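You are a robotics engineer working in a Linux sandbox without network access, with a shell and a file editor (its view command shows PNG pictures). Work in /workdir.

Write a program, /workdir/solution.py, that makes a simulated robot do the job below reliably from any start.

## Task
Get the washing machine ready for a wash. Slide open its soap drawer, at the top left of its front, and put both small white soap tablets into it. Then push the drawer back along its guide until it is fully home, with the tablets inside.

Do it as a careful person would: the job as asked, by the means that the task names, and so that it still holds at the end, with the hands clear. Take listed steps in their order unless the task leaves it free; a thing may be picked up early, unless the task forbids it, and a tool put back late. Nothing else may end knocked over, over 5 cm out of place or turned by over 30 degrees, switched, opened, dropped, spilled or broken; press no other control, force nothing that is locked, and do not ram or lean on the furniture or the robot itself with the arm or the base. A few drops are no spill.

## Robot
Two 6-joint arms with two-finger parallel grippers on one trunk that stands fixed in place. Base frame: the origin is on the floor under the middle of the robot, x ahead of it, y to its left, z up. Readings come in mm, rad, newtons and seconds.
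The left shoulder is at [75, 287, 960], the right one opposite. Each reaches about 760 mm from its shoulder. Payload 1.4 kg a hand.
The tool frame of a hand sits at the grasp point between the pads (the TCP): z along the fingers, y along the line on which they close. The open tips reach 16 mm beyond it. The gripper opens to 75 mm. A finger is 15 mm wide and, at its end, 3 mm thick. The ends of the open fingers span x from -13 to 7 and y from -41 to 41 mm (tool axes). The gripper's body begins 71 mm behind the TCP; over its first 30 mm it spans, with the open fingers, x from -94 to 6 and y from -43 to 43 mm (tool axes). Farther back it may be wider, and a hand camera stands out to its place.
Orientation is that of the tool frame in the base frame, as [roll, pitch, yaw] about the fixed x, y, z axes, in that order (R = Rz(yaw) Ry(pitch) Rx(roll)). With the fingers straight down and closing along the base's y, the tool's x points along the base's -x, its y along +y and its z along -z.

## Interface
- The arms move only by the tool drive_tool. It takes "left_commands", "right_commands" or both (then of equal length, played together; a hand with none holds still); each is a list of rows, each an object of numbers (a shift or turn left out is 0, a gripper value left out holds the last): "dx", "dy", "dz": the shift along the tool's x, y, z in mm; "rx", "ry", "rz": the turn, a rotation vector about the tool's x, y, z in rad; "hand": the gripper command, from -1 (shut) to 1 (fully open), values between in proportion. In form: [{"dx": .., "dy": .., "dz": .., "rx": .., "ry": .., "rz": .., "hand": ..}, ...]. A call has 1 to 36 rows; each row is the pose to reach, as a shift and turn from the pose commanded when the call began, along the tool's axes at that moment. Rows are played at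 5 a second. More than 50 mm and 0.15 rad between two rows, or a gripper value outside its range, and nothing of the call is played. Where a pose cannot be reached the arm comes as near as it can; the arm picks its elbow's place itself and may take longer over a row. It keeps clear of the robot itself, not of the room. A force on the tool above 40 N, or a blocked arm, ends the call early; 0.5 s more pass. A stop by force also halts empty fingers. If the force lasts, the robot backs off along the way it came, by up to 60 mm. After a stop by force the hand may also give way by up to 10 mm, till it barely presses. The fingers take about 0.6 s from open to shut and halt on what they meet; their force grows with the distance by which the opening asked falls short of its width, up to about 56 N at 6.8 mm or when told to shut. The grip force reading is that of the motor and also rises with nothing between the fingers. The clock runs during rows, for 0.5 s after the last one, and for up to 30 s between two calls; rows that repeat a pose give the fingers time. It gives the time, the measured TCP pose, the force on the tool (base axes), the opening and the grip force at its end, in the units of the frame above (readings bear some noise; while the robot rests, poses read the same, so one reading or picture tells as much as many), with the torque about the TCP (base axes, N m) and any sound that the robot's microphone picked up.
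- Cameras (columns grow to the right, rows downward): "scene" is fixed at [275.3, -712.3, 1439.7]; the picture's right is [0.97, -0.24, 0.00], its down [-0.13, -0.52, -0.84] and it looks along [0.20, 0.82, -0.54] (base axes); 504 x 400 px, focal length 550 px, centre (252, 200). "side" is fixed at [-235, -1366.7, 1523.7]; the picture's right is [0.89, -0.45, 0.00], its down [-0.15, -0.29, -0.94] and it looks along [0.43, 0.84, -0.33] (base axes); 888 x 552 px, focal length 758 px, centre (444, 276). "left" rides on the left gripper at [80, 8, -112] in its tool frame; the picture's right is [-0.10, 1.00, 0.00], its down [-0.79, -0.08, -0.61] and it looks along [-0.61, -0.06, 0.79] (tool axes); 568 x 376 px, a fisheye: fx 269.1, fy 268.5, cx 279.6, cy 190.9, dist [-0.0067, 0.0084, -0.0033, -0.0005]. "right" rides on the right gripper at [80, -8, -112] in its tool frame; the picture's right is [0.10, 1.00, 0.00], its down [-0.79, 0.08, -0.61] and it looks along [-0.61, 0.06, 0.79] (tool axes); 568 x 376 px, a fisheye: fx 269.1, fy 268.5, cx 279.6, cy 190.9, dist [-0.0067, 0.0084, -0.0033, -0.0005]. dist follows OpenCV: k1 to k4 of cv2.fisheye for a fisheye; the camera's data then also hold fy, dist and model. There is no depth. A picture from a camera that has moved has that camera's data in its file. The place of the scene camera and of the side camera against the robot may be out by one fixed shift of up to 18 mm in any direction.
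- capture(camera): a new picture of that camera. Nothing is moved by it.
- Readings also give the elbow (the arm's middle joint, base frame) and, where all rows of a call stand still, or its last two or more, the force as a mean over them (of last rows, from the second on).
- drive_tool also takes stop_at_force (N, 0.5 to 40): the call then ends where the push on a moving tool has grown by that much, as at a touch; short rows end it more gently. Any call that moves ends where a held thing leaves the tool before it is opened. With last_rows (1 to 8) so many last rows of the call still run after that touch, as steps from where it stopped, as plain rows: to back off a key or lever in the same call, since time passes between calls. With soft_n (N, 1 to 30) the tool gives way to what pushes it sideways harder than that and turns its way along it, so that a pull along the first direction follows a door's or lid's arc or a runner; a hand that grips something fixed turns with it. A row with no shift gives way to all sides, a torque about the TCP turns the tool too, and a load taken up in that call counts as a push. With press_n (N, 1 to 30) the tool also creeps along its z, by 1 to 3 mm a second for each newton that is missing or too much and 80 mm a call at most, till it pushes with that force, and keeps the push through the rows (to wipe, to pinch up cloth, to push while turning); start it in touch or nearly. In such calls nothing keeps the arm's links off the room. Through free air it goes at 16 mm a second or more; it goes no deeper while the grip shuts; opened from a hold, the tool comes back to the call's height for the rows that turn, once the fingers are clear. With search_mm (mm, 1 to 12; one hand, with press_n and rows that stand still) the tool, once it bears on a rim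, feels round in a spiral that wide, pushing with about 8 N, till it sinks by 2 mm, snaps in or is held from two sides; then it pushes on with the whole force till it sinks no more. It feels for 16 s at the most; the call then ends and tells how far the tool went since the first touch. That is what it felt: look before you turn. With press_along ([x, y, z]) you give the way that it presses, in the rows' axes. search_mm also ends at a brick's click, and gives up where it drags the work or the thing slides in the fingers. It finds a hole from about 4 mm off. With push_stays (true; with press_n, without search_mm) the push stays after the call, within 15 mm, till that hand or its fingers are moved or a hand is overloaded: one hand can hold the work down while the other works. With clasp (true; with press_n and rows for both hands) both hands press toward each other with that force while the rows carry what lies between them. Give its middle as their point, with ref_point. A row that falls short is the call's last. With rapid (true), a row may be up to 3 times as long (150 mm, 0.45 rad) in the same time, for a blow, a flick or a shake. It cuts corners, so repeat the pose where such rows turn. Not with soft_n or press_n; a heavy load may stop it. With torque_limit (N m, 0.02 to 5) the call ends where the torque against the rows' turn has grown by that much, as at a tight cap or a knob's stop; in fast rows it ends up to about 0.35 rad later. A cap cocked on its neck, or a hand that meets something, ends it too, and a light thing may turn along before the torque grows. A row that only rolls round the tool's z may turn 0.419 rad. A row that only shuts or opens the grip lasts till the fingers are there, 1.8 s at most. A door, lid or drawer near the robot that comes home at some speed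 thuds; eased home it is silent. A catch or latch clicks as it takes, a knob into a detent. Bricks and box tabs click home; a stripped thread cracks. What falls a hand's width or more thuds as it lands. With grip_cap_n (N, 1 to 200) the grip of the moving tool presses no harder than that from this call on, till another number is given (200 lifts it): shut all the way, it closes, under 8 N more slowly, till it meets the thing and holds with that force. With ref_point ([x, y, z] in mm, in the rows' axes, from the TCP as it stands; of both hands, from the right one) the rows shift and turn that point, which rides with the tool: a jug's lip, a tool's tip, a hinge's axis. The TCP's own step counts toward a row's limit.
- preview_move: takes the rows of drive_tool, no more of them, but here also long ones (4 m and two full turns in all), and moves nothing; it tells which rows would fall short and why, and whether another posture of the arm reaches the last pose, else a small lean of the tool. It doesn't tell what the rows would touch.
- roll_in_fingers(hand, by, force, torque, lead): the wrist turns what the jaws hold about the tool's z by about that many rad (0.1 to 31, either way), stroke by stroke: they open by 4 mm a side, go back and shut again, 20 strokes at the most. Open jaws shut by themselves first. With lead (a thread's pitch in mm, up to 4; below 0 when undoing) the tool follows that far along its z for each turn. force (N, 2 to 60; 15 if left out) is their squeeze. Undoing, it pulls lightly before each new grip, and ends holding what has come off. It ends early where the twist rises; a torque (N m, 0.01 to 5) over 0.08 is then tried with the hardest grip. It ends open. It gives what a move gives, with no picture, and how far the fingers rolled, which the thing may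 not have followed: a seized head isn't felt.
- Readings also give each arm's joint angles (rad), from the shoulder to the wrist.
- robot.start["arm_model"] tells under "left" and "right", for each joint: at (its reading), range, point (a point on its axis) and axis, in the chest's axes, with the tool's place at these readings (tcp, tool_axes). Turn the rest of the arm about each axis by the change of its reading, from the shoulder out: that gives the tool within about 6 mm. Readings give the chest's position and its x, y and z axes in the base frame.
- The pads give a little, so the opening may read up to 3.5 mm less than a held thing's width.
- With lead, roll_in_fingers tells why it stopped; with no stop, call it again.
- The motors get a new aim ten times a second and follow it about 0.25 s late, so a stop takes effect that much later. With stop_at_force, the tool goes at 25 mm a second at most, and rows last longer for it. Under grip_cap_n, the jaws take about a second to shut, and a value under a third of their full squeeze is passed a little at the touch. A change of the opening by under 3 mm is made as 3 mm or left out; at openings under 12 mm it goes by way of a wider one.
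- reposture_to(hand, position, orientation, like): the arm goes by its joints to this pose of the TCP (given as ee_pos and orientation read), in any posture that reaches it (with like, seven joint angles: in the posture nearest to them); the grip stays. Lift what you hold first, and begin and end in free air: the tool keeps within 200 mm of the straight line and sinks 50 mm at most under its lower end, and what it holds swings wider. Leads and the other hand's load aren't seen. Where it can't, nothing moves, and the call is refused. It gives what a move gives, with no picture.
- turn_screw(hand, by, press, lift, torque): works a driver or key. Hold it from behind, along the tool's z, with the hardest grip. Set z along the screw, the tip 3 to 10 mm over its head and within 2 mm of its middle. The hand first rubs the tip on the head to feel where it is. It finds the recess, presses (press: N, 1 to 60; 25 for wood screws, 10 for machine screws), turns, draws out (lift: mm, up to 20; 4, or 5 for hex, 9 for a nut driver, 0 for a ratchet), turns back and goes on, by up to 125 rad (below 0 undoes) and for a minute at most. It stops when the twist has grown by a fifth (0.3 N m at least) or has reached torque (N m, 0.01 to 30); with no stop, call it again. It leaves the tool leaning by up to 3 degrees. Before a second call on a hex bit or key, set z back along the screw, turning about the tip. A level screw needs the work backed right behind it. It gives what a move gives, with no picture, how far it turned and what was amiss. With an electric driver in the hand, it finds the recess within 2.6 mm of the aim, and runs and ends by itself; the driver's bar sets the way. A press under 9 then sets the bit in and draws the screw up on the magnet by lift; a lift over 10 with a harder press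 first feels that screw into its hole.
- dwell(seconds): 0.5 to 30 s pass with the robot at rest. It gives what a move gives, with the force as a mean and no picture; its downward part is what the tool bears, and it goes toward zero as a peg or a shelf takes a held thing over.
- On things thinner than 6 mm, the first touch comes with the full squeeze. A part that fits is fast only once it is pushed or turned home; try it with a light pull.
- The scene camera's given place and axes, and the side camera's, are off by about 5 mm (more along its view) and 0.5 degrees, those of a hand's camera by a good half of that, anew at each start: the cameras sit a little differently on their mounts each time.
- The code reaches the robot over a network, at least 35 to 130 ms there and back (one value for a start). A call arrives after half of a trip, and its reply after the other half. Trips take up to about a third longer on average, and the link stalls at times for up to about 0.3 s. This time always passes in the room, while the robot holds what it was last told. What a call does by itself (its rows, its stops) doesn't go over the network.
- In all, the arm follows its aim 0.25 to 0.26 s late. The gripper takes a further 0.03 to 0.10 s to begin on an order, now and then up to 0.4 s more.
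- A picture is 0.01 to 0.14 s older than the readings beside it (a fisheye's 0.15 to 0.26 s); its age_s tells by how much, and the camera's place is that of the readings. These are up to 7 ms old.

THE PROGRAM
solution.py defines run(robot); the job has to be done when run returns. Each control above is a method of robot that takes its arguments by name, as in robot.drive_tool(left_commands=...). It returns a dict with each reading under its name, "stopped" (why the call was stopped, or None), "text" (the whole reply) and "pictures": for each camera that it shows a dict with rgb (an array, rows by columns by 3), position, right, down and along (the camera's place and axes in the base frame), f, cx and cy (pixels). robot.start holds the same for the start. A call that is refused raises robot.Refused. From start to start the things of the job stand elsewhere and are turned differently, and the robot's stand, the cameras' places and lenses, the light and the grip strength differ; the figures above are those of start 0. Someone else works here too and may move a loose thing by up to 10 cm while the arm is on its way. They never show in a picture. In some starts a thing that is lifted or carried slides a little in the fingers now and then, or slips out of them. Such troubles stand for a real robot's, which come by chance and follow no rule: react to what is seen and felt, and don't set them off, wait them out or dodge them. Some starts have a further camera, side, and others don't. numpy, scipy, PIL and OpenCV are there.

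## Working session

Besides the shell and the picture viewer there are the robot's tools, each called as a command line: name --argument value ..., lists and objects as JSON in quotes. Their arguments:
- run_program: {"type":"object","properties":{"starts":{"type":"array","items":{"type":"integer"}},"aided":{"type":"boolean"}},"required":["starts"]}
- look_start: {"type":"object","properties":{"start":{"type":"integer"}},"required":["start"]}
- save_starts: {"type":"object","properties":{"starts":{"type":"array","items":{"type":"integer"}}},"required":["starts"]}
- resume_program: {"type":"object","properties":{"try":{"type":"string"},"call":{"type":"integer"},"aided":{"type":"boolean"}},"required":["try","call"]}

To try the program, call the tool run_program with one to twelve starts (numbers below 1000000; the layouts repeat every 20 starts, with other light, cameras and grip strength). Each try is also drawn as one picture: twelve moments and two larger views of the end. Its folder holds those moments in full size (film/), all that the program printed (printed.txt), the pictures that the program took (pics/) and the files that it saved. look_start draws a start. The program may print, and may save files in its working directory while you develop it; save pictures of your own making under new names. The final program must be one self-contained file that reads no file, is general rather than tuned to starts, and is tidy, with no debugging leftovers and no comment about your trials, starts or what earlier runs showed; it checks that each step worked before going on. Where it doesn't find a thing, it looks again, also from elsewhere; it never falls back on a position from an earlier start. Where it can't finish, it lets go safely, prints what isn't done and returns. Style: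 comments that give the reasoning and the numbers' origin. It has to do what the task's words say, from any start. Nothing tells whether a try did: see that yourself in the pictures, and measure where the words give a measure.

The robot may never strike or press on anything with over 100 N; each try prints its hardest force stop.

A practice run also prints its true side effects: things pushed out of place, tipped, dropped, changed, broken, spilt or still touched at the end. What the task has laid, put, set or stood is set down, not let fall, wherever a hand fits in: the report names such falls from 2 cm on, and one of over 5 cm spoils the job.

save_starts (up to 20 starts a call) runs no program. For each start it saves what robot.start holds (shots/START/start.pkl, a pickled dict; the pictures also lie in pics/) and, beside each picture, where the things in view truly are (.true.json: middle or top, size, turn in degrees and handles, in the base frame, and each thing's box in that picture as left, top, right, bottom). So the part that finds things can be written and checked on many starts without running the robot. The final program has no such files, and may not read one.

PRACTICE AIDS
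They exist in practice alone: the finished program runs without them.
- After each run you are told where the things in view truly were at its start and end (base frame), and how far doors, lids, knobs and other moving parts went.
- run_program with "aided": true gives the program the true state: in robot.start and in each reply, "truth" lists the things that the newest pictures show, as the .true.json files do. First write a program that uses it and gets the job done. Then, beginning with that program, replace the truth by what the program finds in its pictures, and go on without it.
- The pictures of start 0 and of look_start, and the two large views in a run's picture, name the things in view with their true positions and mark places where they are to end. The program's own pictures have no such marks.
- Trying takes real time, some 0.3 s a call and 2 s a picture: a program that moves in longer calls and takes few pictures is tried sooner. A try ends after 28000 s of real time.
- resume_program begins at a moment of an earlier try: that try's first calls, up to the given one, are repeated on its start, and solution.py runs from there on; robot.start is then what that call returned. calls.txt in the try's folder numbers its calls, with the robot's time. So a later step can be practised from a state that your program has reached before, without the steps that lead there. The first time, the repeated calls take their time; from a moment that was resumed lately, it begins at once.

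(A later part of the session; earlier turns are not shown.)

resume_program --try "031_start442" --call 91

```text
start 442: the program ran to its end; ended at 157 s after 0 calls; force stops 1, the hardest at 40 N; side effects: washer drawer is still touched; picture: runs/033_start442/film.png
truly, at the start (base frame, mm): washing machine soap drawer middle [773.0, -156.0, 770.0], slid to 0.0 (shut 0.0, open 200.0); dishwasher tablet middle [735.0, -135.0, 857.0], turned 10.0 degrees; dishwasher tablet middle [663.0, -207.0, 857.0], turned 119.0 degrees; washing machine power button middle [477.0, -335.0, 760.0], slid to -0.0 (shut 0.0, open 2.0); washing machine start button middle [402.0, -409.0, 760.0], slid to -0.0 (shut 0.0, open 2.0); washing machine program dial middle [580.0, -219.0, 776.0], turned to -0.0 degrees (shut 0.0, open 315.0); bread board middle [381.0, 424.0, 1165.0], turned -45.0 degrees
truly, at the end (base frame, mm): washing machine soap drawer middle [773.0, -156.0, 770.0], slid to 0.1 (shut 0.0, open 200.0); dishwasher tablet middle [809.0, -121.0, 748.0], turned 39.0 degrees; dishwasher tablet middle [835.0, -156.0, 748.0], turned 131.0 degrees; washing machine program dial middle [580.0, -219.0, 776.0], turned to -0.0 degrees (shut 0.0, open 315.0); washing machine power button middle [477.0, -335.0, 760.0], slid to -0.0 (shut 0.0, open 2.0); face cloth middle [758.0, -403.0, 853.0], its own corners [[536.0, -401.0, 853.0], [749.0, -616.0, 853.0], [969.0, -407.0, 853.0], [757.0, -192.0, 853.0]], 100% lying open; washing machine start button middle [402.0, -409.0, 760.0], slid to -0.0 (shut 0.0, open 2.0); washing machine door middle [581.0, -230.0, 442.0], turned to 0.0 degrees (shut 0.0, open 130.0)
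truly, parts that move: washing machine soap drawer slides from 0 (shut) to 200 (open) mm: 0 at the start, 0 to 197.2 on the way, 0.1 at the end; washing machine power button slides from 0 (shut) to 2 (open) mm: -0 at the start, -0 to -0 on the way, -0 at the end; washing machine start button slides from 0 (shut) to 2 (open) mm: -0 at the start, -0 to -0 on the way, -0 at the end; washing machine program dial turns from 0 (shut) to 315 (open) degrees: -0 at the start, -0 to -0 on the way, -0 at the end; washing machine door turns from 0 (shut) to 130 (open) degrees: 0 at the start, 0 to 0 on the way, 0 at the end
stopped in row 2 (left hand): the force on the tool passed its limit at 40 N (the readings are from after the stop); the commanded pose is now the measured one [425.3, -167.4, 1021.4] 75.0 0.0
['stops so far: 1, the hardest at 40 N']
```

```bash
cp /workdir/dev/final_r29.py /workdir/solution.py; md5sum /workdir/solution.py /workdir/runs/031_start451/solution.py /workdir/runs/029_start412/solution.py; tail -12 /workdir/solution.py
```

```text
df79ce7f2002b4635277af8048911664  /workdir/solution.py
df79ce7f2002b4635277af8048911664  /workdir/runs/031_start451/solution.py
df79ce7f2002b4635277af8048911664  /workdir/runs/029_start412/solution.py
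        self.shut_drawer()
        self.to_do.pop(0)


def run(robot):
    job = Job(robot)
    try:
        job.carry_out()
        print("Done: both tablets are in the drawer, and it is home.")
    except (Trouble, robot.Refused) as trouble:
        job.let_go()
        print("Stopped, because %s. Not done: %s." % (trouble, ", ".join(job.to_do)))
```

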